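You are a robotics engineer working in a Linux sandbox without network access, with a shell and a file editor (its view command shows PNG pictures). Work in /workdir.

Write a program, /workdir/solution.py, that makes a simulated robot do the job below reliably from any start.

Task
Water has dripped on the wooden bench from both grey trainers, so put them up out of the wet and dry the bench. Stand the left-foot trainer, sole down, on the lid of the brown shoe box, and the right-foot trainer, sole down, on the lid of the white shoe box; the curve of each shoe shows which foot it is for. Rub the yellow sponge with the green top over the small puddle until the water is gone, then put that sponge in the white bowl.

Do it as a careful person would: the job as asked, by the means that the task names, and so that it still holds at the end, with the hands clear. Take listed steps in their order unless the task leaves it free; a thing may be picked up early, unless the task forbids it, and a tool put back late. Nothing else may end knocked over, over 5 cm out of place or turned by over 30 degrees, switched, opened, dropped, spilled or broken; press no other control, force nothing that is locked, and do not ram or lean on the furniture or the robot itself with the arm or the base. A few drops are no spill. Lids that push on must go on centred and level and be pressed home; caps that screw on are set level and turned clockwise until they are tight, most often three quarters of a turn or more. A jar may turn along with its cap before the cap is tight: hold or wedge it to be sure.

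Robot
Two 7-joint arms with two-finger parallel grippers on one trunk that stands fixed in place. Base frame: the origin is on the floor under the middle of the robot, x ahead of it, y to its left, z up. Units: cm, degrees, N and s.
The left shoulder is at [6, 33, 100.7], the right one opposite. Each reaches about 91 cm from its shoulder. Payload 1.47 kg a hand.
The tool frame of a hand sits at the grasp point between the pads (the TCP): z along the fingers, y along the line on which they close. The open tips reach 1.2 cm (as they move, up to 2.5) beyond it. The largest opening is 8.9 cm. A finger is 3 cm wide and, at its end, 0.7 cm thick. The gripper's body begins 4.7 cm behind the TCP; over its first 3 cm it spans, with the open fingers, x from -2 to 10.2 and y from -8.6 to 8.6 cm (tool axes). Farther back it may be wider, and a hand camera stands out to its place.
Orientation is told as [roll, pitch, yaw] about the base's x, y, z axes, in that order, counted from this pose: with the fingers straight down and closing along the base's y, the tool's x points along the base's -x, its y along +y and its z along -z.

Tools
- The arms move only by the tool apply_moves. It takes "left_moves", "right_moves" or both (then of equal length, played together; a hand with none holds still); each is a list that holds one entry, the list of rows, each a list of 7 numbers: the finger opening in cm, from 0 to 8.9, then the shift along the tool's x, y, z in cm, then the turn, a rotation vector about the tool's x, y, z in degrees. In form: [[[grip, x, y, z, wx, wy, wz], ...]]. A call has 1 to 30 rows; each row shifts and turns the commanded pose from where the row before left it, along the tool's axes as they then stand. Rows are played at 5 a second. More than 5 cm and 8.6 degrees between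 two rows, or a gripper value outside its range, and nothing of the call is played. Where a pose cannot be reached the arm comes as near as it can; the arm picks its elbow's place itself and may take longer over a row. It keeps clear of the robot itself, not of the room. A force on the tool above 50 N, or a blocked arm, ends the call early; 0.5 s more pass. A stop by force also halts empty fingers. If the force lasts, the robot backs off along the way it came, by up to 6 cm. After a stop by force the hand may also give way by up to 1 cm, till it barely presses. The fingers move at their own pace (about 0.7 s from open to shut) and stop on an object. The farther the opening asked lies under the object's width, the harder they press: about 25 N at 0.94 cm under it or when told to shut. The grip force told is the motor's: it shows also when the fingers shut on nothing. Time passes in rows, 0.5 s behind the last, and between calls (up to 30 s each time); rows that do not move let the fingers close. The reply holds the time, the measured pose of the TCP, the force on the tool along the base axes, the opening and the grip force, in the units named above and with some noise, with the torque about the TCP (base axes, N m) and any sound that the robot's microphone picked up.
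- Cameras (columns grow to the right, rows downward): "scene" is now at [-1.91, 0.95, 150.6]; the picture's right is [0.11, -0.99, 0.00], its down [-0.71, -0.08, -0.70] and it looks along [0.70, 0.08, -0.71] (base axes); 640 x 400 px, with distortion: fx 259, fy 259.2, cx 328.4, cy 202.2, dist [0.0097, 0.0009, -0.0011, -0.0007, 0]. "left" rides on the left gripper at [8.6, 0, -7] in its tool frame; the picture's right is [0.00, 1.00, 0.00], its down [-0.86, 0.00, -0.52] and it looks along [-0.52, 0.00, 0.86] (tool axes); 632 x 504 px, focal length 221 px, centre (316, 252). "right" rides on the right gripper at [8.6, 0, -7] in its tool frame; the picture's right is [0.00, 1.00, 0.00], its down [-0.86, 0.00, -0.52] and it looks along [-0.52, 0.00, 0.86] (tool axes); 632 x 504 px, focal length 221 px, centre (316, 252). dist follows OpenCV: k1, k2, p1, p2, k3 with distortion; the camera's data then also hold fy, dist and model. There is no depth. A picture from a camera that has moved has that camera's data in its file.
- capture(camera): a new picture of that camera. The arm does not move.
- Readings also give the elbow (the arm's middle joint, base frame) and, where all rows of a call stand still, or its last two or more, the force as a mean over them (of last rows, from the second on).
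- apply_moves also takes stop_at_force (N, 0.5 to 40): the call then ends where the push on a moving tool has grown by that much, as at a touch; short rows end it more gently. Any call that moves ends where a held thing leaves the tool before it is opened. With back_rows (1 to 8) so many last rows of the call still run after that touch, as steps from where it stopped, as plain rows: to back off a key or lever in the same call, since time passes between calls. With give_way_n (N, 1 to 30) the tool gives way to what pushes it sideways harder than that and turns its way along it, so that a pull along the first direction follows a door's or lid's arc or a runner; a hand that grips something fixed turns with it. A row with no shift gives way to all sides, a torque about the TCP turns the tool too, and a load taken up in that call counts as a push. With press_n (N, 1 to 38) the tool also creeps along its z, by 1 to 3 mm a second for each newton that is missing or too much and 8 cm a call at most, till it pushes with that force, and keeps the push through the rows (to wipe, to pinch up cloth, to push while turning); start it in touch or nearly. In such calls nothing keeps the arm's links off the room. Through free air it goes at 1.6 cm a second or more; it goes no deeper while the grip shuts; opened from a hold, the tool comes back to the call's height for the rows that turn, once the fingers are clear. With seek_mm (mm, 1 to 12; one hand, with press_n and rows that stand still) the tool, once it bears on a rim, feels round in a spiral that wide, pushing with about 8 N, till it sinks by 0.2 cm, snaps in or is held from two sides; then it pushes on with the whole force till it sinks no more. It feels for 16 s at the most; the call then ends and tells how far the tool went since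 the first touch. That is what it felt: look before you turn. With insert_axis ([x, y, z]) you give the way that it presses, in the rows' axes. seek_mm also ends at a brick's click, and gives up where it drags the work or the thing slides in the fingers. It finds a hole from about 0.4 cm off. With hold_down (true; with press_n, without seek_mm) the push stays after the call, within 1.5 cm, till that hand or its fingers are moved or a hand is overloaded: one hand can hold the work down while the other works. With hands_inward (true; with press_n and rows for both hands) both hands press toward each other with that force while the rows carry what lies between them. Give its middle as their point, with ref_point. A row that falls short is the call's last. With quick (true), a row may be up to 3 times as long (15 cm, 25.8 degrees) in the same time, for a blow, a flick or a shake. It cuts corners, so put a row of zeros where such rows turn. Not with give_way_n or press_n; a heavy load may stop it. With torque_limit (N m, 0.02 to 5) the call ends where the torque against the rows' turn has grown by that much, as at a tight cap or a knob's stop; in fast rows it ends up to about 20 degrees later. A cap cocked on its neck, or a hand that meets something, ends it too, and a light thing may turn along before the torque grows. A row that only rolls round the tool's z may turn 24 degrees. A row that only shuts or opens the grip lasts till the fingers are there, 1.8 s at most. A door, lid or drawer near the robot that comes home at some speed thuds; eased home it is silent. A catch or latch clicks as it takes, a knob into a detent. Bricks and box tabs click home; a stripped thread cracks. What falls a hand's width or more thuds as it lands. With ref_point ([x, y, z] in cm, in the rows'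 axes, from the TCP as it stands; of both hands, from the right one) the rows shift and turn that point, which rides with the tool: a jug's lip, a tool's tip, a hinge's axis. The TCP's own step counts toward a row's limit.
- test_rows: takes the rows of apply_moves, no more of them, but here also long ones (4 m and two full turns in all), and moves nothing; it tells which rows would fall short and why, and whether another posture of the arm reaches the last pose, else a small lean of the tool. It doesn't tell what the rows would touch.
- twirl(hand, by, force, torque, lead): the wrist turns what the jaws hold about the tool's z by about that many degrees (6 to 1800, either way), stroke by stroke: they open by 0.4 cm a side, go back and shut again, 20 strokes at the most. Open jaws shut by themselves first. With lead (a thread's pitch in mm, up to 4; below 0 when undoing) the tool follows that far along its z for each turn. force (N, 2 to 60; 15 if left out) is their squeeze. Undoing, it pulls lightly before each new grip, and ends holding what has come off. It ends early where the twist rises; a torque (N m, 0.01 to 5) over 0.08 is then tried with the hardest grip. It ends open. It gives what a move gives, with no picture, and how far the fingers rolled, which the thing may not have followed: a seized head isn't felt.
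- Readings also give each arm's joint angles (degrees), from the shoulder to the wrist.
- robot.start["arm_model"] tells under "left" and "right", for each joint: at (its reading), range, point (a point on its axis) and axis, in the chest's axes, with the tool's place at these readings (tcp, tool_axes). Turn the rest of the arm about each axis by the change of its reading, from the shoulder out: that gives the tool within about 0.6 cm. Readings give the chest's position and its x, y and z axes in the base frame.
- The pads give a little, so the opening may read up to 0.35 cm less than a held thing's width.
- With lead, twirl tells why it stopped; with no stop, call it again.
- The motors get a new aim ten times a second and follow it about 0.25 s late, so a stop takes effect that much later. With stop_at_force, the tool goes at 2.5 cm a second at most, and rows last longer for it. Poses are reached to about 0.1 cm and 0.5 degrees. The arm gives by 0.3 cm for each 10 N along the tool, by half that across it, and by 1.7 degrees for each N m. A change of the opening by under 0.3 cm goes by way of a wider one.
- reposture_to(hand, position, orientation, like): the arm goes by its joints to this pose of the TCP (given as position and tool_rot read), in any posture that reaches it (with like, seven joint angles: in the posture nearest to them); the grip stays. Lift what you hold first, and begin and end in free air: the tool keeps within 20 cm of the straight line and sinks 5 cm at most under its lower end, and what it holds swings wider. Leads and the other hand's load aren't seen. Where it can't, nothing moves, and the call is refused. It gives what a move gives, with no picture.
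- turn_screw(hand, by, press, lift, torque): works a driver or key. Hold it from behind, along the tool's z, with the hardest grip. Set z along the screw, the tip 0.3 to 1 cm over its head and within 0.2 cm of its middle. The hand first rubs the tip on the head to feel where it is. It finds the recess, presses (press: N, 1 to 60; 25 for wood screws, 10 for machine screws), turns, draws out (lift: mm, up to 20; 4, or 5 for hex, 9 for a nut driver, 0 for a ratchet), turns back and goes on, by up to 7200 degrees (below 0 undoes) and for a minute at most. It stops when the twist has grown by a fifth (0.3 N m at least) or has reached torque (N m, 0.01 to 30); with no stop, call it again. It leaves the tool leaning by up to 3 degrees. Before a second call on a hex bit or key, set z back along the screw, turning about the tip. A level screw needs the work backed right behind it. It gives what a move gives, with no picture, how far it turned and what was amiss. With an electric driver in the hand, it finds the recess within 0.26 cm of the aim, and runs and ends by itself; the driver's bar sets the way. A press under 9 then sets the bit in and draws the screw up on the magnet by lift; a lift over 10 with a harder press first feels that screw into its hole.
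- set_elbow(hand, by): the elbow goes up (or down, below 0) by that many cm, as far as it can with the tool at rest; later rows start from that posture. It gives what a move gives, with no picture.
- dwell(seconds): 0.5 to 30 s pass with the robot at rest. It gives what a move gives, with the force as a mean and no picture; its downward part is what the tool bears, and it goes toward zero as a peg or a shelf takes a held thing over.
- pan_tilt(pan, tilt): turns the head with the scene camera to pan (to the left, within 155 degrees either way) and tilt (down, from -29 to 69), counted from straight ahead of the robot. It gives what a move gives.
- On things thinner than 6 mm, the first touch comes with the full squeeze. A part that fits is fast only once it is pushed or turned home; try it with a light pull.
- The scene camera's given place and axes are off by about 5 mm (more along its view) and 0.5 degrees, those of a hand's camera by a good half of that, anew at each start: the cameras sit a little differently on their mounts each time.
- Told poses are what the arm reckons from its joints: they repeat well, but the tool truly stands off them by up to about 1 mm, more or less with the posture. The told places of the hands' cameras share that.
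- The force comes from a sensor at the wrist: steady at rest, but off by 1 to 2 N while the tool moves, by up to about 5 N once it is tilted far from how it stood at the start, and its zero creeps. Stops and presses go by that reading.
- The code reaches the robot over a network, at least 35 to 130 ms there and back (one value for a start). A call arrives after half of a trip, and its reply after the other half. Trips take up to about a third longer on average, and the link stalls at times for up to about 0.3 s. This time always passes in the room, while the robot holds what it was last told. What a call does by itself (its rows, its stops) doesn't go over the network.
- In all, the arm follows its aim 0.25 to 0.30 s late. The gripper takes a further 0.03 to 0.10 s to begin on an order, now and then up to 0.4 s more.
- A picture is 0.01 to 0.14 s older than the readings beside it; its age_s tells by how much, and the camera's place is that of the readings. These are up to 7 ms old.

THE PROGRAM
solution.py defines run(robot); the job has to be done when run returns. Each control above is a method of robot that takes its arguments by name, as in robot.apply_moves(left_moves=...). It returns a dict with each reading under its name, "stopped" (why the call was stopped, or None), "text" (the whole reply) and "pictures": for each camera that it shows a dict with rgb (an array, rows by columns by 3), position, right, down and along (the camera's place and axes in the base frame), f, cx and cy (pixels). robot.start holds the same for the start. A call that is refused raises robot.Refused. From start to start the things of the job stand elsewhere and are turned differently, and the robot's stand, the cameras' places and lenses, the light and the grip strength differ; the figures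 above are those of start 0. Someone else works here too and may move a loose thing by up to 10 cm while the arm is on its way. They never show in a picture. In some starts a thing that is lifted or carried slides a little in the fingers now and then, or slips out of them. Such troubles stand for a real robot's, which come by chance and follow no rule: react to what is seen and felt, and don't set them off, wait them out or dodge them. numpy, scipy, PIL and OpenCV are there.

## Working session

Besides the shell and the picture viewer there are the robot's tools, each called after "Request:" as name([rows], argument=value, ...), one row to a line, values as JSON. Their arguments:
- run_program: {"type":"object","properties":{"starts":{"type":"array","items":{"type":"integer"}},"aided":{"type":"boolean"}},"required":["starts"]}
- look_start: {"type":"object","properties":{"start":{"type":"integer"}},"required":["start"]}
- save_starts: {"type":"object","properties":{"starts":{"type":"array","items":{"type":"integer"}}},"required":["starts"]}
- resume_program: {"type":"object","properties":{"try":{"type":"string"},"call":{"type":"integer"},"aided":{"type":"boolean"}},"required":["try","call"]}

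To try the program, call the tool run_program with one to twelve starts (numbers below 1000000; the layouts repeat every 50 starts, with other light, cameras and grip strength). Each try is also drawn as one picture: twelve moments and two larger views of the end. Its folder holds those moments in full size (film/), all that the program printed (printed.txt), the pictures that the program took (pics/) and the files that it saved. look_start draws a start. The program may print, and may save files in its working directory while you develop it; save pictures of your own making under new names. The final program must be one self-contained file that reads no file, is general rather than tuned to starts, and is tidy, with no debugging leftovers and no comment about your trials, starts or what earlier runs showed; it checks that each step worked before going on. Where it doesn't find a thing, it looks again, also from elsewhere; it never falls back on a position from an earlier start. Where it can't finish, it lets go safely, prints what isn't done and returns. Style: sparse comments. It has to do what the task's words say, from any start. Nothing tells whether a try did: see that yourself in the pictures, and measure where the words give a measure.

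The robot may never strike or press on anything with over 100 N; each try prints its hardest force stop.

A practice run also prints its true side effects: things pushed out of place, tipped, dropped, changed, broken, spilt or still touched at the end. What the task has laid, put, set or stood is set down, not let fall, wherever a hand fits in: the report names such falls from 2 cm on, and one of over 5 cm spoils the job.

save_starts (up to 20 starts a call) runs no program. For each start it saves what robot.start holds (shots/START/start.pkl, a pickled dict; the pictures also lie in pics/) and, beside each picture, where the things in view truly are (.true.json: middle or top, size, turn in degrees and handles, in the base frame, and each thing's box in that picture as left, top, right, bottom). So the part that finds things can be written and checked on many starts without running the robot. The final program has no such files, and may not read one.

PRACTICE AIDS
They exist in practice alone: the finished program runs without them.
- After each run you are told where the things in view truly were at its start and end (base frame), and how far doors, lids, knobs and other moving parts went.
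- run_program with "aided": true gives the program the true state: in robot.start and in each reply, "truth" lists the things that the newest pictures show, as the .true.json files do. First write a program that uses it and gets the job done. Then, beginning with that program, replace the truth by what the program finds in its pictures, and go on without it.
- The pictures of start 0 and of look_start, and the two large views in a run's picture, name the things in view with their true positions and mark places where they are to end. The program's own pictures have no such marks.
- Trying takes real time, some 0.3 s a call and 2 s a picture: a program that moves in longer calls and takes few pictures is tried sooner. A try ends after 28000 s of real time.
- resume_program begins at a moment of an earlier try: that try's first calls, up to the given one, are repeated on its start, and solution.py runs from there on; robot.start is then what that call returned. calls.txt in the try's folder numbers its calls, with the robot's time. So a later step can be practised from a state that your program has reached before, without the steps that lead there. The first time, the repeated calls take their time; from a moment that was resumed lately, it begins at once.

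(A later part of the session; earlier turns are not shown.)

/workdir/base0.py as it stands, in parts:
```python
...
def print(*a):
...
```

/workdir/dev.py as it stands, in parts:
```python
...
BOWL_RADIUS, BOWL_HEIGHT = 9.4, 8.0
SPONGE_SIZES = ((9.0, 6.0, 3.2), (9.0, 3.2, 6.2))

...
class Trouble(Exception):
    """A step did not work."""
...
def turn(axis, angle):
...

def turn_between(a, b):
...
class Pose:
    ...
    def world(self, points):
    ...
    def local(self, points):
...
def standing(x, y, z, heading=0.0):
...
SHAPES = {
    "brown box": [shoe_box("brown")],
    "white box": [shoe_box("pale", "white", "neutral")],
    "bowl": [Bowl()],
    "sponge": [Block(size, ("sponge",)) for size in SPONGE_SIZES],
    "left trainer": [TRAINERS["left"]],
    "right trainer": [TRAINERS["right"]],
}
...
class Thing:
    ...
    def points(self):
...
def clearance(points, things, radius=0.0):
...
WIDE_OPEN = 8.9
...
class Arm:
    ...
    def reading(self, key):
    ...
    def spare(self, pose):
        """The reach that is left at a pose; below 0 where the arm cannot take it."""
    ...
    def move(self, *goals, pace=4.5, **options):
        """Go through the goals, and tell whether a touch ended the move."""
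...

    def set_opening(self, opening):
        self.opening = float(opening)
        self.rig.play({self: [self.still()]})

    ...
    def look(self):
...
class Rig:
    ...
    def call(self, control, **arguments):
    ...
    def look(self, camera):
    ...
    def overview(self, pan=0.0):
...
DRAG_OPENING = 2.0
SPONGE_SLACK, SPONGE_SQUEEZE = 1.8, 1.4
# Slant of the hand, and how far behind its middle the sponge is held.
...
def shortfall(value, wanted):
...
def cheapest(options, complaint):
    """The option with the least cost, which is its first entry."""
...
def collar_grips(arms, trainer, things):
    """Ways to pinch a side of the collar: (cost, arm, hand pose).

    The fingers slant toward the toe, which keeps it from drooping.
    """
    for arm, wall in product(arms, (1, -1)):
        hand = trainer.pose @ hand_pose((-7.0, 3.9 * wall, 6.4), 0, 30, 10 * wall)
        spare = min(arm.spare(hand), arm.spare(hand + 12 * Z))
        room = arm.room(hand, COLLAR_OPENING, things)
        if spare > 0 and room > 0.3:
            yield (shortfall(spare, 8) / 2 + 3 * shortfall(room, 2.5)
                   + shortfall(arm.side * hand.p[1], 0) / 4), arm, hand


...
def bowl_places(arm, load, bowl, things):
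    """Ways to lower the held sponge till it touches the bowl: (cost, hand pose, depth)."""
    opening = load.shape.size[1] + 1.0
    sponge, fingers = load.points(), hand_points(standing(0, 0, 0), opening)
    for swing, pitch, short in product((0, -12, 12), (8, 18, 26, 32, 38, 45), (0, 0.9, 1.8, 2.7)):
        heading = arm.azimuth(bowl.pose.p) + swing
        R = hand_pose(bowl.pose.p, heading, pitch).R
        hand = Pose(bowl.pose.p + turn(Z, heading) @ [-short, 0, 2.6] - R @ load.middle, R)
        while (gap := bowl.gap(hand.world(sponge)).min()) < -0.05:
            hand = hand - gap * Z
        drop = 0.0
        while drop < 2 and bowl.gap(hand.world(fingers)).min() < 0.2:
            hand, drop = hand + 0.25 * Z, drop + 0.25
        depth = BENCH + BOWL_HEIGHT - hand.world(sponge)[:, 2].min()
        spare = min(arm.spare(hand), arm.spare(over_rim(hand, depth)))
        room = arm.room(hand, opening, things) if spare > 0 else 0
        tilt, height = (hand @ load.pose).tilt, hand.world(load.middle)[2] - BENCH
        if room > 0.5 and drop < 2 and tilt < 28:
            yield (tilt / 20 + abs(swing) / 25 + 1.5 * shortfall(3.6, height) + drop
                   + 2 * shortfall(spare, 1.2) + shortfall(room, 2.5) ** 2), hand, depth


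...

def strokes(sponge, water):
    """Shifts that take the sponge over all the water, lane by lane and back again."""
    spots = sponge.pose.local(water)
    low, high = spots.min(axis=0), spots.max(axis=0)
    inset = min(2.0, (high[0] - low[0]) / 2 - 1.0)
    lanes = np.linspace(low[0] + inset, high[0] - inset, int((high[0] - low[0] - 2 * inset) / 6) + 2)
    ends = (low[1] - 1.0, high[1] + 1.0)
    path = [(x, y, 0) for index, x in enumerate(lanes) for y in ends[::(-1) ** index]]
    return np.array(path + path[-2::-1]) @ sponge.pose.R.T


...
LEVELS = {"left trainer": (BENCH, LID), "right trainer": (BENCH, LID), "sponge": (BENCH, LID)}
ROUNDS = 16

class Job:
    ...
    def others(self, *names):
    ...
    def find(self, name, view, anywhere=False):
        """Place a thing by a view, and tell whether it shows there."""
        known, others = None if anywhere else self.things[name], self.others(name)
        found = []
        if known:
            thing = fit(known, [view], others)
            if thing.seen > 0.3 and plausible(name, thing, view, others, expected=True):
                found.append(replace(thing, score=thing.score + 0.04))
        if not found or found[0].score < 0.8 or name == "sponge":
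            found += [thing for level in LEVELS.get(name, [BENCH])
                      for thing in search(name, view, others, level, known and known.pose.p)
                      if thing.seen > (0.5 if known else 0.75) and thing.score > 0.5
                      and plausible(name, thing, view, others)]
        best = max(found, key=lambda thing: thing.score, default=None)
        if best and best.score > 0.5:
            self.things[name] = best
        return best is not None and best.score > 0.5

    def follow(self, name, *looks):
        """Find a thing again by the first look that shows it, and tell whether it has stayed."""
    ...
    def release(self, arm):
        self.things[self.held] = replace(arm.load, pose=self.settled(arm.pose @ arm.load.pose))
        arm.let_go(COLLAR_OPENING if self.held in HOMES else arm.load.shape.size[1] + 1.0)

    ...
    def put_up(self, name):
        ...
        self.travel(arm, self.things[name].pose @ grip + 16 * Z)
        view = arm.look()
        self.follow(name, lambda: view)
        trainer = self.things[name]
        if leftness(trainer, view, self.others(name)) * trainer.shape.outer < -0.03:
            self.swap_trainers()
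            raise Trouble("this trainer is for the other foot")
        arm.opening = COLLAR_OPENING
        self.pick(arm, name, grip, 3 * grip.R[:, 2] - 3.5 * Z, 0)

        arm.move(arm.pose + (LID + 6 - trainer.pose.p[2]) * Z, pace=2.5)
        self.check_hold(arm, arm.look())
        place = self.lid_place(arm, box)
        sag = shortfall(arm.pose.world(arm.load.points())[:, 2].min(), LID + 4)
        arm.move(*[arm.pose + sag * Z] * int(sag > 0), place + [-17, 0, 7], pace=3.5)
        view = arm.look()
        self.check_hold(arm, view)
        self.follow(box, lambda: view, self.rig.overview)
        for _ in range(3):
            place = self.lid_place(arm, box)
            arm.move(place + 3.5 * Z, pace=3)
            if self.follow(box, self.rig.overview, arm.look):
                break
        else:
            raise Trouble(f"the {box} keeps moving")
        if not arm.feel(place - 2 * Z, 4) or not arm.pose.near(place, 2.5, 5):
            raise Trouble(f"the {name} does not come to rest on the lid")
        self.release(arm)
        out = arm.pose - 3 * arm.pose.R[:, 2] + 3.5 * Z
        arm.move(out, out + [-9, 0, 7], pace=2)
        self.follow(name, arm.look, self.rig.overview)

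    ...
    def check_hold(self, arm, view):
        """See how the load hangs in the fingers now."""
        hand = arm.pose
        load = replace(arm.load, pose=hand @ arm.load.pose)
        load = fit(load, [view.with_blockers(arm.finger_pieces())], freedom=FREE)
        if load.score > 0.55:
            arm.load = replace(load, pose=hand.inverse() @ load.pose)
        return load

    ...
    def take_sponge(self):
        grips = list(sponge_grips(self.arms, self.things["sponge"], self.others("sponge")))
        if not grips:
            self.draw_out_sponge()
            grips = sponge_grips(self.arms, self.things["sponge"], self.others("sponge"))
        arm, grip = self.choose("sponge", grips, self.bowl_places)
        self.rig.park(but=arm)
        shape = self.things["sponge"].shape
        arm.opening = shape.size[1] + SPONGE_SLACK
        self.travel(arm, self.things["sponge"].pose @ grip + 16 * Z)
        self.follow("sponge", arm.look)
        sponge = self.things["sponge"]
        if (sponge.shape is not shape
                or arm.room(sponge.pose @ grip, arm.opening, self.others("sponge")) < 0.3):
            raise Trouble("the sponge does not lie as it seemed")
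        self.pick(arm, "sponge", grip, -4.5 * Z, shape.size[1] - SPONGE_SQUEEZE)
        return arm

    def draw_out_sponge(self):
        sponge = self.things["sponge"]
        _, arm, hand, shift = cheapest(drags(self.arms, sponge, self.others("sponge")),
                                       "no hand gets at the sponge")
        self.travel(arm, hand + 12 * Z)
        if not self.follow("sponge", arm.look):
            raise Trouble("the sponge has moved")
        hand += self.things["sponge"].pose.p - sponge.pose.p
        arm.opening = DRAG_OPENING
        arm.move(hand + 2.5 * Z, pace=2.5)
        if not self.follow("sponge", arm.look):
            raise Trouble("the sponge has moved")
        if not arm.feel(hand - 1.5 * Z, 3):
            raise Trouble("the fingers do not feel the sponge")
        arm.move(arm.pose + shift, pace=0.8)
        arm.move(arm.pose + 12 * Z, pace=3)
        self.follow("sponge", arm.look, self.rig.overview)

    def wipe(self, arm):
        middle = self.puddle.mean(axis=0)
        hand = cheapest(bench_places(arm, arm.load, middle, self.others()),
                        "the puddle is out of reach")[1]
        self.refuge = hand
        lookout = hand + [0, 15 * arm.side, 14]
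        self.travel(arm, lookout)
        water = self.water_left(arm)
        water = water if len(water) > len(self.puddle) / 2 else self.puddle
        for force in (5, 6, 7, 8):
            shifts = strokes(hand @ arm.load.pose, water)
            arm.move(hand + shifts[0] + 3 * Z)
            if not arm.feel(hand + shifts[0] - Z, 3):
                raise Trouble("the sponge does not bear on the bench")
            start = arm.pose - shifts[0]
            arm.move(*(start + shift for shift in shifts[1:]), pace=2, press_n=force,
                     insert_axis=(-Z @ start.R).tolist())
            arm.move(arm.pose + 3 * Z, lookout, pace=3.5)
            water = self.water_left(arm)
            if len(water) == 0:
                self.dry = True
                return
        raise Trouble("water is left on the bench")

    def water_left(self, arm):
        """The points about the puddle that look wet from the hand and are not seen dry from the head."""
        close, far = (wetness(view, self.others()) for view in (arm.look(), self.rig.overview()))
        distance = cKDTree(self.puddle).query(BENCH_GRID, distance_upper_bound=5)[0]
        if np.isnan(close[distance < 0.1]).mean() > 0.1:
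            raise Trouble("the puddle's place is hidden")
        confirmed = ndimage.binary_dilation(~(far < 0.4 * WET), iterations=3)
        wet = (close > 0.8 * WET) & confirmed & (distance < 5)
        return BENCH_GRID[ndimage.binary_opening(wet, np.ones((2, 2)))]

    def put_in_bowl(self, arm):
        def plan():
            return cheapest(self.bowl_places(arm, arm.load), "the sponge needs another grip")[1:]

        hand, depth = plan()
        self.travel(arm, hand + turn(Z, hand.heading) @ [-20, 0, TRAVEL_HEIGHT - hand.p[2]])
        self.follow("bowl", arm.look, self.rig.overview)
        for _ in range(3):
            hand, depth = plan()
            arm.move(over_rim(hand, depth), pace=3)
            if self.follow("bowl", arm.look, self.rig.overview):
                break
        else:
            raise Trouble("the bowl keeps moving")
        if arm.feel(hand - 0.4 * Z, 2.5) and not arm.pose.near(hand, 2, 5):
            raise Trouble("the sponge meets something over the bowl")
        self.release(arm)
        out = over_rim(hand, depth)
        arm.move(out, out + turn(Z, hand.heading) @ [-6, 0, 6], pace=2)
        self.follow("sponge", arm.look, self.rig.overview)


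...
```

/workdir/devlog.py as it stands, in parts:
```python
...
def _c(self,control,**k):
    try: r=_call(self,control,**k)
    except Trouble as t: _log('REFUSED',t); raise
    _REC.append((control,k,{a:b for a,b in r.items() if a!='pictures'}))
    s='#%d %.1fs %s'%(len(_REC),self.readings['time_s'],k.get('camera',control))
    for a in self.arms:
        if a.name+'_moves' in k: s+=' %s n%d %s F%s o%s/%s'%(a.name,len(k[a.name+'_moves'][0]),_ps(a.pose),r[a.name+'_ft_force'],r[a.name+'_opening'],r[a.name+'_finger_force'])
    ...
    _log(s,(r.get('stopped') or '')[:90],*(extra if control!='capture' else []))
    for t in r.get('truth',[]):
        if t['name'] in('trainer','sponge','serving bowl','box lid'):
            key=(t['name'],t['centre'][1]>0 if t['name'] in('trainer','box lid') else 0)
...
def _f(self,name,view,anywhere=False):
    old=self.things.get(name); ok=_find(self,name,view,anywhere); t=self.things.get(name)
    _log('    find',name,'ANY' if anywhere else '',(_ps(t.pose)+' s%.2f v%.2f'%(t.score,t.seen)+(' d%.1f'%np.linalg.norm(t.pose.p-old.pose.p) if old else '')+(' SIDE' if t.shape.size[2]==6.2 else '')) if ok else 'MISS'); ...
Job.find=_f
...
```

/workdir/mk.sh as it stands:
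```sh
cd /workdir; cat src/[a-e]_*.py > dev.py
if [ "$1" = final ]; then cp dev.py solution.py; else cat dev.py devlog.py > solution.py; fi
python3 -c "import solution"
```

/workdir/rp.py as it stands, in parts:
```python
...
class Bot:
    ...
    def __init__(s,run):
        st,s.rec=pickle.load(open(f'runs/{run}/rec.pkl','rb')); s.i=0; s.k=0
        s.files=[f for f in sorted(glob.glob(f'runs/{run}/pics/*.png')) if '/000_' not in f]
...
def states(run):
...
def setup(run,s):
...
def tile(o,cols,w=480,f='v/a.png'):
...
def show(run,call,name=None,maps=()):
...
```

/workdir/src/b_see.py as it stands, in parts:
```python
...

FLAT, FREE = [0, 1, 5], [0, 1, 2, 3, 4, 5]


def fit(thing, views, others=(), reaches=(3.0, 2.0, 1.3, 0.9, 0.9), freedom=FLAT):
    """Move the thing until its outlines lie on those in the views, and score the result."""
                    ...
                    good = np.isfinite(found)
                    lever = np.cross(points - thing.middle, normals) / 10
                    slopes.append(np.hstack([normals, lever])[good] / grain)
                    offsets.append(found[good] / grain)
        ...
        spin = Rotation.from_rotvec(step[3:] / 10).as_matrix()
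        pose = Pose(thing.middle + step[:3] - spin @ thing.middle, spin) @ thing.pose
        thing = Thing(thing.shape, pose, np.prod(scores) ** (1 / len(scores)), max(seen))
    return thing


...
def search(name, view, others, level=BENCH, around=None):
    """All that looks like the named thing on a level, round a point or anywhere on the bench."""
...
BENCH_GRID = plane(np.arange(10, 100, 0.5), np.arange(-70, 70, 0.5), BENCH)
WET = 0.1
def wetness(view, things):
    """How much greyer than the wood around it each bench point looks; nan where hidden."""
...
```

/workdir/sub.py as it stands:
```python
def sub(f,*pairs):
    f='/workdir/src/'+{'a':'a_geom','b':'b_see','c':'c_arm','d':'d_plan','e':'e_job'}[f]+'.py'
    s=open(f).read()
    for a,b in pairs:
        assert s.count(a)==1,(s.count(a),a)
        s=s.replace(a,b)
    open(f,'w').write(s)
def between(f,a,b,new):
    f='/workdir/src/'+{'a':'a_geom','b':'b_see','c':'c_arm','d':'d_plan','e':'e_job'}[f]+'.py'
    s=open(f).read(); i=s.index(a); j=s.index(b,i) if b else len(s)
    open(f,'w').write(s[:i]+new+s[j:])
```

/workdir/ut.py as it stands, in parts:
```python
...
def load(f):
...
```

View /workdir/v/a.png

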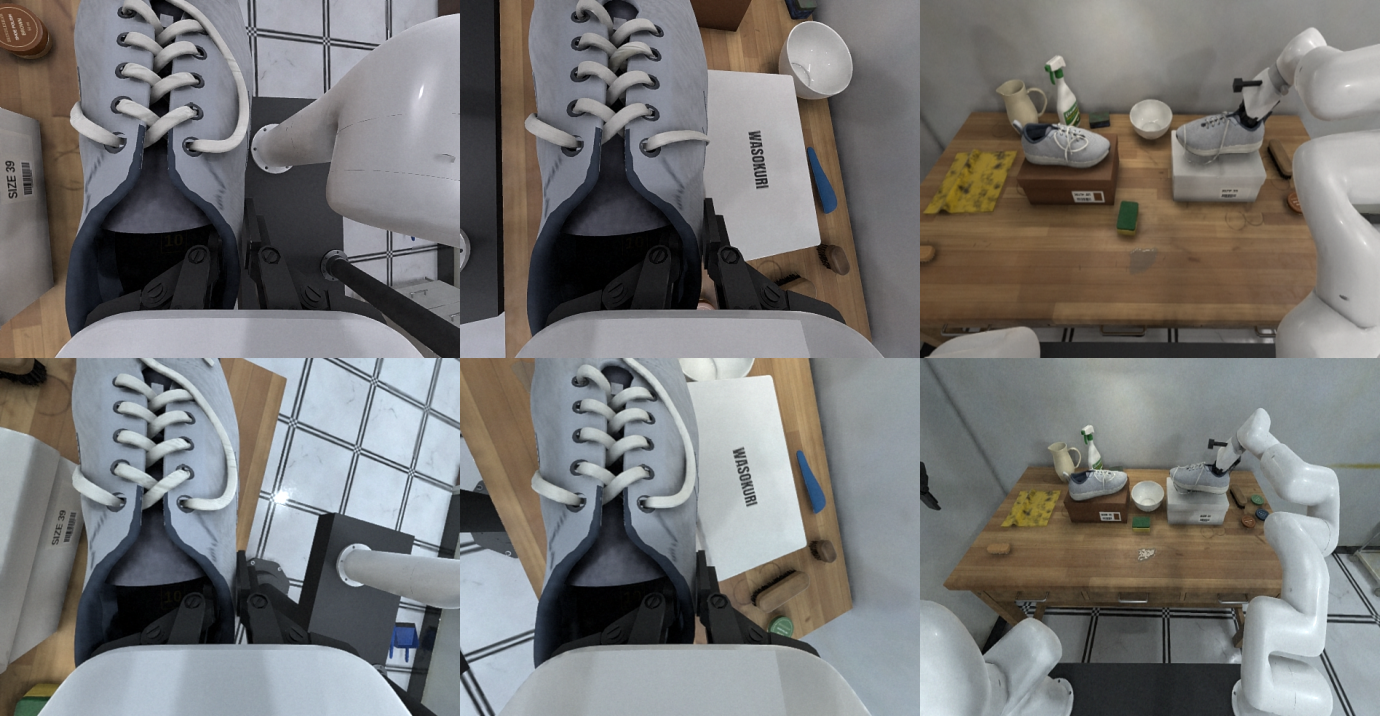

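```bash
cd /workdir && python3 - <<'E'
from sub import *
sub('a',('((9.0, 6.0, 3.2), (9.0, 3.2, 6.2))','((9.6, 6.6, 3.2), (9.6, 3.2, 6.6))'))
sub('b',('''FLAT, FREE = [0, 1, 5], [0, 1, 2, 3, 4, 5]


def fit(thing, views, others=(), reaches=(3.0, 2.0, 1.3, 0.9, 0.9), freedom=FLAT):''','''# Ways a thing may move, of the shifts along and the turns about its own x, y and z.
FLAT, PINCHED, FREE = [0, 1, 5], [0, 1, 2, 4, 5], [0, 1, 2, 3, 4, 5]


def fit(thing, views, others=(), reaches=(3.0, 2.0, 1.3, 0.9, 0.9), freedom=FLAT):'''),
('''                    lever = np.cross(points - thing.middle, normals) / 10
''','''                    normals = normals @ thing.pose.R
                    lever = np.cross((points - thing.middle) @ thing.pose.R, normals) / 10
'''),
('''        pose = Pose(thing.middle + step[:3] - spin @ thing.middle, spin) @ thing.pose
''','''        middle = thing.pose.local(thing.middle)
        pose = thing.pose @ Pose(middle + step[:3] - spin @ middle, spin)
'''))
sub('d',('SPONGE_SLACK, SPONGE_SQUEEZE = 1.8, 1.4','SPONGE_SLACK, SPONGE_SQUEEZE = 1.6, 0.7'),
('opening = load.shape.size[1] + 1.0','opening = load.shape.size[1] + SPONGE_SLACK / 2'),
('def strokes(sponge, water):','def strokes(sponge_pose, water):'),('spots = sponge.pose.local(water)','spots = sponge_pose.local(water)'),('@ sponge.pose.R.T','@ sponge_pose.R.T'),
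('(-7.0, 3.9 * wall, 6.4)','(-7.2, 3.9 * wall, 6.4)'))
sub('e',('freedom=FREE','freedom=PINCHED'),
('arm.load.shape.size[1] + 1.0)','arm.load.shape.size[1] + SPONGE_SLACK / 2)'),
('shape.size[1] - SPONGE_SQUEEZE','shape.size[1] * SPONGE_SQUEEZE'),
('3 * grip.R[:, 2] - 3.5 * Z, 0)','7.5 * grip.R[:, 2], 0)'),
('out = arm.pose - 3 * arm.pose.R[:, 2] + 3.5 * Z','out = arm.pose - 7.5 * arm.pose.R[:, 2]'),
('''        self.follow(box, lambda: view, self.rig.overview)
''','''        self.find(box, view)
'''),
('''        best = max(found, key=lambda thing: thing.score, default=None)
''','''        usual = known.shape if known else SHAPES[name][0]
        best = max(found, key=lambda thing: thing.score + 0.1 * (thing.shape is usual), default=None)
'''),
('''        arm.move(arm.pose + 12 * Z, pace=3)
''','''        arm.move(arm.pose + 4 * Z, pace=2)
        arm.opening = WIDE_OPEN
        arm.move(arm.pose + 9 * Z, pace=2)
'''))
E
sed -i "s/size\[2\]==6.2/size[2]==6.6/" devlog.py; sh mk.sh; cat > t_rep.py <<'E'
from rp import *
import collections
names={'left trainer':'trainer','right trainer':'trainer','brown box':'box lid','white box':'box lid','bowl':'serving bowl','sponge':'sponge'}
R=collections.defaultdict(list)
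for run in sys.argv[2:]:
    rec=pickle.load(open(f'runs/{run}/rec.pkl','rb'))[1]
    for s in states(run):
        c=s['tag'][0]
        if c>90 or not re.search(sys.argv[1],s['kind']+' '+s['name']): continue
        job,v,im=setup(run,s); T=rec[c-1][2].get('truth',[])
        if s['kind']=='hold':
            a=job.arms[s['name']=='right']; old=a.pose@a.load.pose; t=job.check_hold(a,v)
            tr=min((x for x in T if x['name']=='trainer'),key=lambda x:np.linalg.norm(x['centre']-t.middle),default=None)
            print(run,c,'hold s%.2f'%t.score,old.local(t.pose.p).round(1),dev.turn_between(old.R,t.pose.R).round(),tr and ('true',(tr['centre']-t.middle).round(1),tr['tilt'])); continue
        ok=job.find(s['name'],v,s['any']); t=job.things.get(s['name'])
        e=min((np.linalg.norm((x['centre']-t.middle)[:2]) for x in T if x['name']==names[s['name']]),default=np.nan) if ok else np.nan
        if not ok or e>2.2 or t.score<.6 or t.shape.size[2]==6.6: print(run,s['tag'],s['name'],'s%.2f v%.2f e%.1f'%(t.score,t.seen,e) if ok else 'MISS',t.shape.size[2] if t else '')
        if ok: R[s['name'],s['tag'][2]=='scene'].append((t.score,e))
for k,v in sorted(R.items()): v=np.array(v); print(k,len(v),'score',np.percentile(v[:,0],[0,50]).round(2),'err',np.nanpercentile(v[:,1],[50,100]).round(1))
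E
time python3 t_rep.py . 011_start50 011_start54 011_start60 011_start69 2>&1 | cut -c1-150
```

```text
011_start50 12 hold s0.61 [ 0.3 -0.3  0.4] [-0. -1. -1.] ('true', array([-0. , -0. , -0.1]), 2)
011_start50 14 hold s0.81 [-1.4  0.2 -0. ] [ 0. -4. -2.] ('true', array([ 0.5, -1.6, -0.2]), 7)
011_start50 (14, 4, 'left') brown box MISS 12.0
011_start50 (21, 7, 'left') left trainer s0.57 v0.93 e0.3 11.6
011_start50 (23, 8, 'scene') brown box MISS 12.0
011_start50 (23, 8, 'scene') sponge s0.98 v1.00 e2.1 6.6
011_start50 (30, 11, 'scene') brown box MISS 12.0
011_start50 (30, 11, 'scene') sponge s0.95 v1.00 e2.1 6.6
011_start50 38 hold s0.68 [ 0.2  0.3 -0.3] [ 0. -1.  2.] ('true', array([-0.2,  0.3,  0.6]), 4)
011_start50 40 hold s0.79 [0.1 0.2 0.1] [0. 0. 0.] ('true', array([-0. , -0.4,  0.6]), 1)
011_start50 (46, 17, 'right') right trainer s0.52 v0.88 e0.5 11.6
011_start50 (48, 18, 'scene') brown box MISS 12.0
011_start50 (48, 18, 'scene') white box MISS 12.0
011_start50 (48, 18, 'scene') sponge s0.98 v1.00 e2.0 6.6
011_start50 (52, 20, 'scene') brown box MISS 12.0
011_start50 (52, 20, 'scene') white box MISS 12.0
011_start50 (60, 23, 'left') sponge MISS 3.2
011_start50 (65, 26, 'scene') brown box MISS 12.0
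011_start50 (65, 26, 'scene') white box MISS 12.0
011_start54 12 hold s0.66 [ 0.  -0.4  0.9] [ 0. -0.  0.] ('true', array([-0.1,  0.2, -0.6]), 3)
011_start54 14 hold s0.76 [ 0.1  0.  -0.1] [ 0. -1.  1.] ('true', array([ 0.2,  0.4, -0.6]), 2)
011_start54 (14, 4, 'left') brown box MISS 12.0
011_start54 35 hold s0.66 [ 0.3 -0.3  0.7] [-0. -1. -0.] ('true', array([-0.2,  0.1, -0.5]), 3)
011_start54 37 hold s0.77 [0.  0.1 0. ] [ 0. -1.  1.] ('true', array([ 0.1,  0.2, -0.5]), 3)
011_start54 (37, 13, 'left') brown box MISS 12.0
011_start54 51 hold s0.69 [ 0.3 -0.3  0.9] [-0. -2. -1.] ('true', array([-0.3,  0.4, -0.4]), 5)
011_start54 53 hold s0.61 [0.  0.  0.1] [-0. -1. -0.] ('true', array([ 0.3,  0.2, -0.4]), 5)
011_start54 (61, 22, 'scene') brown box MISS 12.0
011_start54 69 hold s0.69 [0.1 0.2 0.3] [-0. -2.  2.] ('true', array([-0.1, -0.4,  0.3]), 4)
011_start54 71 hold s0.70 [ 0.3 -0.   0.1] [-0. -1. -0.] ('true', array([-0.3,  1.7,  0.3]), 16)
011_start54 (79, 29, 'scene') brown box MISS 12.0
011_start54 (79, 29, 'scene') white box MISS 12.0
011_start60 12 hold s0.67 [ 0.2 -0.4  1.1] [ 0. -1. -1.] ('true', array([-0.6, -0.3, -0.6]), 6)
011_start60 14 hold s0.76 [0.2 0.1 0.1] [-0. -2. -1.] ('true', array([ 0.4,  0.2, -0.5]), 2)
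011_start60 (22, 7, 'scene') brown box MISS 12.0
011_start60 30 hold s0.59 [-1.4  0.3  0. ] [0. 8. 6.] ('true', array([-0.4, -0.6,  0.5]), 3)
011_start60 32 hold s0.79 [ 1.3 -0.5  0.9] [-0. -9. -4.] ('true', array([-0.3, -0.1, -0.2]), 8)
011_start60 (38, 13, 'right') right trainer s0.53 v0.84 e0.6 11.6
011_start60 (40, 14, 'scene') brown box MISS 12.0
011_start60 (40, 14, 'scene') white box MISS 12.0
011_start60 (54, 19, 'scene') brown box MISS 12.0
011_start60 (54, 19, 'scene') white box MISS 12.0
011_start60 (69, 24, 'scene') brown box MISS 12.0
011_start60 (69, 24, 'scene') white box MISS 12.0
011_start60 (84, 29, 'scene') brown box MISS 12.0
011_start60 (84, 29, 'scene') white box MISS 12.0
011_start69 12 hold s0.57 [ 0.5 -0.3  0.6] [-0. -3. -2.] ('true', array([-0.3, -0.4, -0.1]), 5)
011_start69 14 hold s0.80 [-0.8 -0.3  0.2] [-0. -8.  0.] ('true', array([ 0.3, -1.3,  0.4]), 4)
011_start69 (24, 8, 'scene') brown box MISS 12.0
011_start69 32 hold s0.51 [0.7 1.  0.7] [ 0. -4.  2.] ('true', array([-0.6,  0. , -0.3]), 4)
011_start69 34 hold s0.73 [0.1 0.9 0.7] [ 0. -2.  2.] ('true', array([ 0.4,  0.2, -0.4]), 4)
011_start69 (34, 12, 'right') white box MISS 12.0
011_start69 (41, 15, 'right') right trainer s0.55 v0.99 e1.1 11.6
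011_start69 (43, 16, 'scene') brown box MISS 12.0
011_start69 (43, 16, 'scene') white box MISS 12.0
('bowl', True) 21 score [0.92 0.97] err [0.5 1.6]
('brown box', False) 3 score [0.92 0.98] err [0.2 1. ]
('brown box', True) 29 score [0.63 0.85] err [0.6 1.8]
('left trainer', False) 18 score [0.57 0.78] err [0.3 0.5]
('left trainer', True) 21 score [0.72 0.89] err [0.7 1.1]
('right trainer', False) 14 score [0.52 0.82] err [0.4 1.1]
('right trainer', True) 21 score [0.72 0.86] err [0.6 1.6]
('sponge', False) 18 score [0.94 0.99] err [0.2 0.6]
('sponge', True) 22 score [0.92 0.97] err [0.5 2.1]
('white box', False) 3 score [0.83 1.01] err [0.6 1. ]
('white box', True) 26 score [0.91 1.  ] err [0.6 2.2]
real	0m32.332s
user	0m32.571s
sys	0m1.085s
```

```bash
cd /workdir && python3 - <<'E'
from rp import *
o=[]
for run,c,n in (('011_start60',40,'brown box'),('011_start60',40,'white box'),('011_start50',48,'white box'),('011_start69',34,'white box'),('011_start50',21,'left trainer'),('011_start50',46,'right trainer')):
    o+=show(run,c,n)
tile(o,3,460)
E
```

```text
(no output)
```

View /workdir/v/a.png

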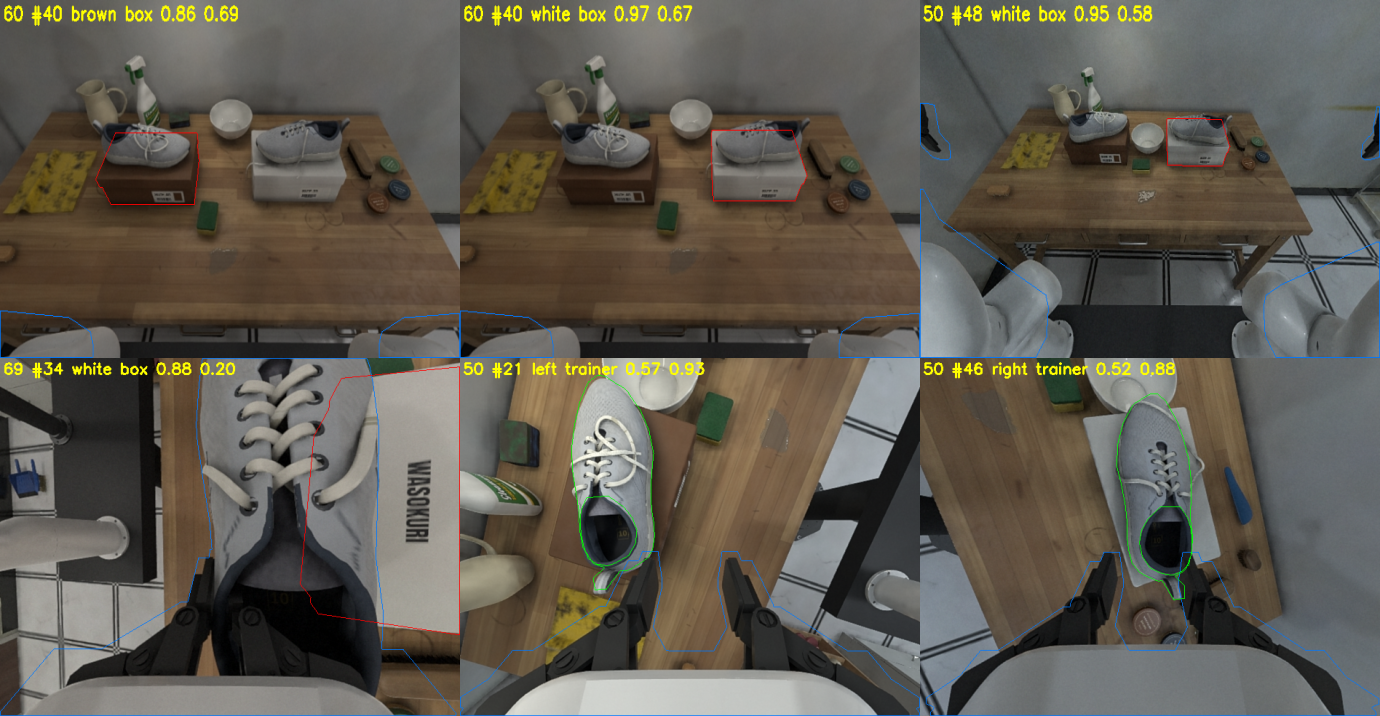

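```bash
cd /workdir && python3 - <<'E'
from rp import *
from dev import *
s=[s for s in states('011_start60') if s['tag'][0]==40 and s['name']=='brown box']
print([x['any'] for x in s])
job,v,im=setup('011_start60',s[0]); print(job.find('brown box',v))
E
```

```text
[False, True]
True
```

```bash
cd /workdir && python3 - <<'E'
from sub import *
between('d','def strokes(',None,'''def lookouts(arm, hand, things):
    """Ways to look past the held sponge at the place that it wipes: (cost, hand pose)."""
    for side, back in product((1, -1), (4, 10)):
        pose = hand + turn(Z, hand.heading) @ [-back, 15 * side, 13]
        room = min(arm.room(pose, arm.opening, things),
                   clearance(pose.world(arm.load.points()), things))
        if arm.spare(pose) > 0 and room > 1:
            yield 3 * (side != arm.side) + shortfall(room, 6) + shortfall(arm.spare(pose), 6), pose


def strokes(hand, water):
    """Shifts that take the fingers over all the water, lane by lane and back again."""
    frame = standing(*hand.world(2 * Z), hand.heading)
    spots = frame.local(water)
    low, high = spots.min(axis=0), spots.max(axis=0)
    count = int((high[0] - low[0]) / 3.5) + 1
    lanes = low[0] + (np.arange(count) + 0.5) * (high[0] - low[0]) / count
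    ends = (low[1] - 1.5, high[1] + 1.5)
    path = [(x, y, 0) for index, x in enumerate(lanes) for y in ends[::(-1) ** index]]
    return np.array(path + path[-2::-1]) @ frame.R.T


''')
sub('e',('''        lookout = hand + [0, 15 * arm.side, 14]
''','''        lookout = cheapest(lookouts(arm, hand, self.others()), "there is no room at the puddle")[1]
'''),('strokes(hand @ arm.load.pose, water)','strokes(hand, water)'),
('''        self.follow("bowl", arm.look, self.rig.overview)
        for _''','''        arm.raise_elbow()
        self.follow("bowl", arm.look, self.rig.overview)
        for _'''),
('ROUNDS = 16','ROUNDS = 7'))
between('e','    def water_left','    def put_in_bowl','''    def water_left(self, arm):
        """The points about the puddle that one camera sees wet and the other does not see dry."""
        films = np.array([wetness(view, self.others()) for view in (arm.look(), self.rig.overview())])
        distance = cKDTree(self.puddle).query(BENCH_GRID, distance_upper_bound=5)[0]
        if np.isnan(films).all(axis=0)[distance < 0.1].mean() > 0.1:
            raise Trouble("the puddle's place is hidden")
        wet = (films > 0.8 * WET).any(axis=0) & (distance < 5)
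        for film in films:
            wet &= ndimage.binary_dilation(~(film < 0.5 * WET), iterations=3)
        return BENCH_GRID[ndimage.binary_opening(wet, np.ones((2, 2)))]

''')
sub('c',('''    def set_opening(''','''    def raise_elbow(self):
        if self.reading("elbow")[2] < self.shoulder[2] + 22:
            self.rig.call("set_elbow", hand=self.name, by=25)

    def set_opening('''))
E
sh mk.sh
```

```text
(no output)
```

Request:
run_program(starts=[50,54,60,69,51,56], aided=true)

```text
start 50: the program ran to its end; ended at 179 s after 84 calls; force stops 0; side effects: none; picture: runs/012_start50/film.png
truly, at the start (base frame, cm): trainer middle [54.4, 46.4, 83.8], turned -3.0 degrees; box lid middle [82.0, 31.0, 88.2], turned -90.0 degrees; trainer middle [53.7, -34.5, 83.8], turned -166.0 degrees; box lid middle [82.0, -23.0, 88.2], turned -90.0 degrees; sponge middle [70.4, 7.2, 79.6]; serving bowl middle [85.0, 4.0, 82.0], turned -90.0 degrees
truly, at the end (base frame, cm): trainer middle [81.6, 29.7, 95.7], turned -165.0 degrees; box lid middle [82.0, 31.0, 88.2], turned -90.0 degrees; trainer middle [81.1, -23.7, 95.7], turned -19.0 degrees; box lid middle [82.0, -23.0, 88.1], turned -90.0 degrees; sponge middle [85.1, 4.0, 81.2]; serving bowl middle [85.0, 4.0, 82.0], turned -90.0 degrees
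truly, parts that move: left drawer of the bench slides from 0 (shut) to 360 (open) mm: 0 at the start, 0 to 0 on the way, 0 at the end; middle drawer of the bench slides from 0 (shut) to 360 (open) mm: 0 at the start, 0 to 0 on the way, 0 at the end; spray bottle trigger turns from 0 (shut) to 20 (open) degrees: -0 at the start, -0 to -0 on the way, -0 at the end; right drawer of the bench slides from 0 (shut) to 360 (open) mm: 0 at the start, 0 to 0 on the way, 0 at the end
Setback: the fingers meet something at the left trainer.
Setback: the sponge is out of sight.
Both trainers are up, the bench is dry and the sponge is in the bowl.

start 54: the program ran to its end; ended at 138 s after 67 calls; force stops 0; side effects: none; picture: runs/012_start54/film.png
truly, at the start (base frame, cm): trainer middle [53.2, 30.5, 83.8], turned -60.0 degrees; box lid middle [82.0, 21.0, 88.2], turned -90.0 degrees; trainer middle [55.1, -51.7, 83.8], turned 154.0 degrees; box lid middle [82.0, -33.0, 88.2], turned -90.0 degrees; sponge middle [65.4, 5.3, 79.6]; serving bowl middle [85.0, -6.0, 82.0], turned -90.0 degrees; shoelace middle [54.6, 31.2, 84.9]
truly, at the end (base frame, cm): trainer middle [82.8, 21.7, 95.7], turned -156.0 degrees; box lid middle [82.0, 21.0, 88.1], turned -90.0 degrees; trainer middle [81.6, -30.7, 95.9], turned -25.0 degrees; box lid middle [82.0, -30.8, 88.1], turned -94.0 degrees; sponge middle [84.9, -6.2, 81.2]; serving bowl middle [85.0, -6.0, 82.0], turned -90.0 degrees
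truly, parts that move: middle drawer of the bench slides from 0 (shut) to 360 (open) mm: 0 at the start, 0 to 0 on the way, 0 at the end; left drawer of the bench slides from 0 (shut) to 360 (open) mm: 0 at the start, 0 to 0 on the way, 0 at the end; spray bottle trigger turns from 0 (shut) to 20 (open) degrees: -0 at the start, -0 to -0 on the way, -0 at the end; right drawer of the bench slides from 0 (shut) to 360 (open) mm: 0 at the start, 0 to 0 on the way, 0 at the end
Setback: the sponge is out of sight.
Both trainers are up, the bench is dry and the sponge is in the bowl.

start 60: the program ran to its end; ended at 171 s after 81 calls; force stops 0; side effects: none; picture: runs/012_start60/film.png
truly, at the start (base frame, cm): trainer middle [32.3, 37.1, 83.8], turned -3.0 degrees; box lid middle [62.0, 31.0, 88.2], turned -90.0 degrees; trainer middle [26.4, -30.4, 83.8], turned 177.0 degrees; box lid middle [62.0, -23.0, 88.2], turned -90.0 degrees; sponge middle [47.0, 9.6, 79.6]; serving bowl middle [87.3, 2.1, 82.0], turned 87.0 degrees; shoelace middle [32.4, 38.8, 84.9]; shoelace middle [26.5, -35.7, 83.8]
truly, at the end (base frame, cm): trainer middle [62.1, 31.6, 95.7], turned 178.0 degrees; box lid middle [62.0, 31.0, 88.1], turned -90.0 degrees; trainer middle [64.0, -22.4, 96.1], turned 4.0 degrees; box lid middle [64.0, -22.3, 88.2], turned -89.0 degrees; sponge middle [86.9, 2.2, 81.2]; serving bowl middle [87.3, 2.1, 82.0], turned 87.0 degrees; nail brush middle [35.0, 75.0, 79.7], turned -90.0 degrees
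truly, parts that move: middle drawer of the bench slides from 0 (shut) to 360 (open) mm: 0 at the start, 0 to 0 on the way, 0 at the end; left drawer of the bench slides from 0 (shut) to 360 (open) mm: 0 at the start, 0 to 0 on the way, 0 at the end; spray bottle trigger turns from 0 (shut) to 20 (open) degrees: -0 at the start, -0 to -0 on the way, -0 at the end; right drawer of the bench slides from 0 (shut) to 360 (open) mm: 0 at the start, 0 to 0 on the way, 0 at the end
Setback: the fingers meet something at the right trainer.
Setback: the fingers meet something at the right trainer.
Setback: the sponge is out of sight.
Both trainers are up, the bench is dry and the sponge is in the bowl.

start 69: the program ran to its end; ended at 141 s after 68 calls; force stops 0; side effects: sponge was let fall 4 cm into its place; picture: runs/012_start69/film.png
truly, at the start (base frame, cm): trainer middle [38.1, 35.4, 83.8], turned 12.0 degrees; box lid middle [67.0, 26.0, 88.2], turned -90.0 degrees; trainer middle [40.0, -33.4, 83.8], turned -168.0 degrees; box lid middle [67.0, -28.0, 88.2], turned -90.0 degrees; sponge middle [68.8, -1.3, 79.6]; serving bowl middle [89.8, -3.5, 82.0], turned -7.0 degrees; shoelace middle [37.8, 37.0, 84.9]
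truly, at the end (base frame, cm): trainer middle [66.7, 25.3, 95.7], turned 175.0 degrees; box lid middle [67.0, 25.9, 88.2], turned -90.0 degrees; trainer middle [67.5, -28.8, 95.7], turned 0.0 degrees; box lid middle [67.0, -28.0, 88.1], turned -90.0 degrees; sponge middle [89.0, -3.4, 81.1]; serving bowl middle [89.8, -3.5, 82.0], turned -7.0 degrees; nail brush middle [40.0, 70.0, 79.7], turned -90.0 degrees
truly, parts that move: middle drawer of the bench slides from 0 (shut) to 360 (open) mm: 0 at the start, 0 to 0 on the way, 0 at the end; left drawer of the bench slides from 0 (shut) to 360 (open) mm: 0 at the start, 0 to 0 on the way, 0 at the end; spray bottle trigger turns from 0 (shut) to 20 (open) degrees: -0 at the start, -0 to -0 on the way, -0 at the end; right drawer of the bench slides from 0 (shut) to 360 (open) mm: 0 at the start, 0 to 0 on the way, 0 at the end
Setback: the sponge is out of sight.
Both trainers are up, the bench is dry and the sponge is in the bowl.

start 51: the program ran to its end; ended at 136 s after 67 calls; force stops 0; side effects: none; picture: runs/012_start51/film.png
truly, at the start (base frame, cm): trainer middle [51.0, 26.0, 83.8], turned 6.0 degrees; box lid middle [77.0, 21.0, 88.2], turned -90.0 degrees; trainer middle [54.2, -44.8, 83.8], turned -176.0 degrees; box lid middle [77.0, -33.0, 88.2], turned -90.0 degrees; sponge middle [59.7, 2.6, 79.6]; serving bowl middle [80.0, -6.0, 82.0], turned -90.0 degrees; shoelace middle [50.9, 27.7, 84.9]
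truly, at the end (base frame, cm): trainer middle [77.3, 20.0, 95.7], turned -170.0 degrees; box lid middle [77.0, 21.0, 88.2], turned -90.0 degrees; trainer middle [76.0, -33.1, 95.8], turned -17.0 degrees; box lid middle [77.0, -33.0, 88.2], turned -90.0 degrees; sponge middle [80.0, -6.0, 81.2]; serving bowl middle [80.0, -6.0, 82.0], turned -90.0 degrees
truly, parts that move: middle drawer of the bench slides from 0 (shut) to 360 (open) mm: 0 at the start, 0 to 0 on the way, 0 at the end; left drawer of the bench slides from 0 (shut) to 360 (open) mm: 0 at the start, 0 to 0 on the way, 0 at the end; spray bottle trigger turns from 0 (shut) to 20 (open) degrees: -0 at the start, -0 to -0 on the way, -0 at the end; right drawer of the bench slides from 0 (shut) to 360 (open) mm: 0 at the start, 0 to 0 on the way, 0 at the end
Setback: the sponge is out of sight.
Both trainers are up, the bench is dry and the sponge is in the bowl.

start 56: the program ran to its end; ended at 143 s after 67 calls; force stops 0; side effects: none; picture: runs/012_start56/film.png
truly, at the start (base frame, cm): trainer middle [32.6, 45.0, 83.8], turned -6.0 degrees; box lid middle [62.0, 31.0, 88.2], turned -90.0 degrees; trainer middle [31.8, -34.2, 83.8], turned 171.0 degrees; box lid middle [62.0, -23.0, 88.2], turned -90.0 degrees; sponge middle [45.5, 6.4, 79.6]; serving bowl middle [83.3, -1.2, 82.0], turned -97.0 degrees; shoelace middle [32.8, 46.6, 84.9]; shoe box middle [62.0, 31.0, 83.8], turned -90.0 degrees
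truly, at the end (base frame, cm): trainer middle [61.7, 29.6, 95.7], turned -175.0 degrees; box lid middle [62.0, 30.9, 88.2], turned -90.0 degrees; trainer middle [60.9, -24.2, 96.0], turned 2.0 degrees; box lid middle [62.0, -23.0, 88.2], turned -90.0 degrees; sponge middle [82.7, -1.3, 81.2]; serving bowl middle [83.3, -1.2, 82.0], turned -97.0 degrees; nail brush middle [35.0, 75.0, 79.7], turned -90.0 degrees
truly, parts that move: left drawer of the bench slides from 0 (shut) to 360 (open) mm: 0 at the start, 0 to 0 on the way, 0 at the end; middle drawer of the bench slides from 0 (shut) to 360 (open) mm: 0 at the start, 0 to 0 on the way, 0 at the end; spray bottle trigger turns from 0 (shut) to 20 (open) degrees: -0 at the start, -0 to -0 on the way, -0 at the end; right drawer of the bench slides from 0 (shut) to 360 (open) mm: 0 at the start, 0 to 0 on the way, 0 at the end
Setback: the sponge is out of sight.
Both trainers are up, the bench is dry and the sponge is in the bowl.
```

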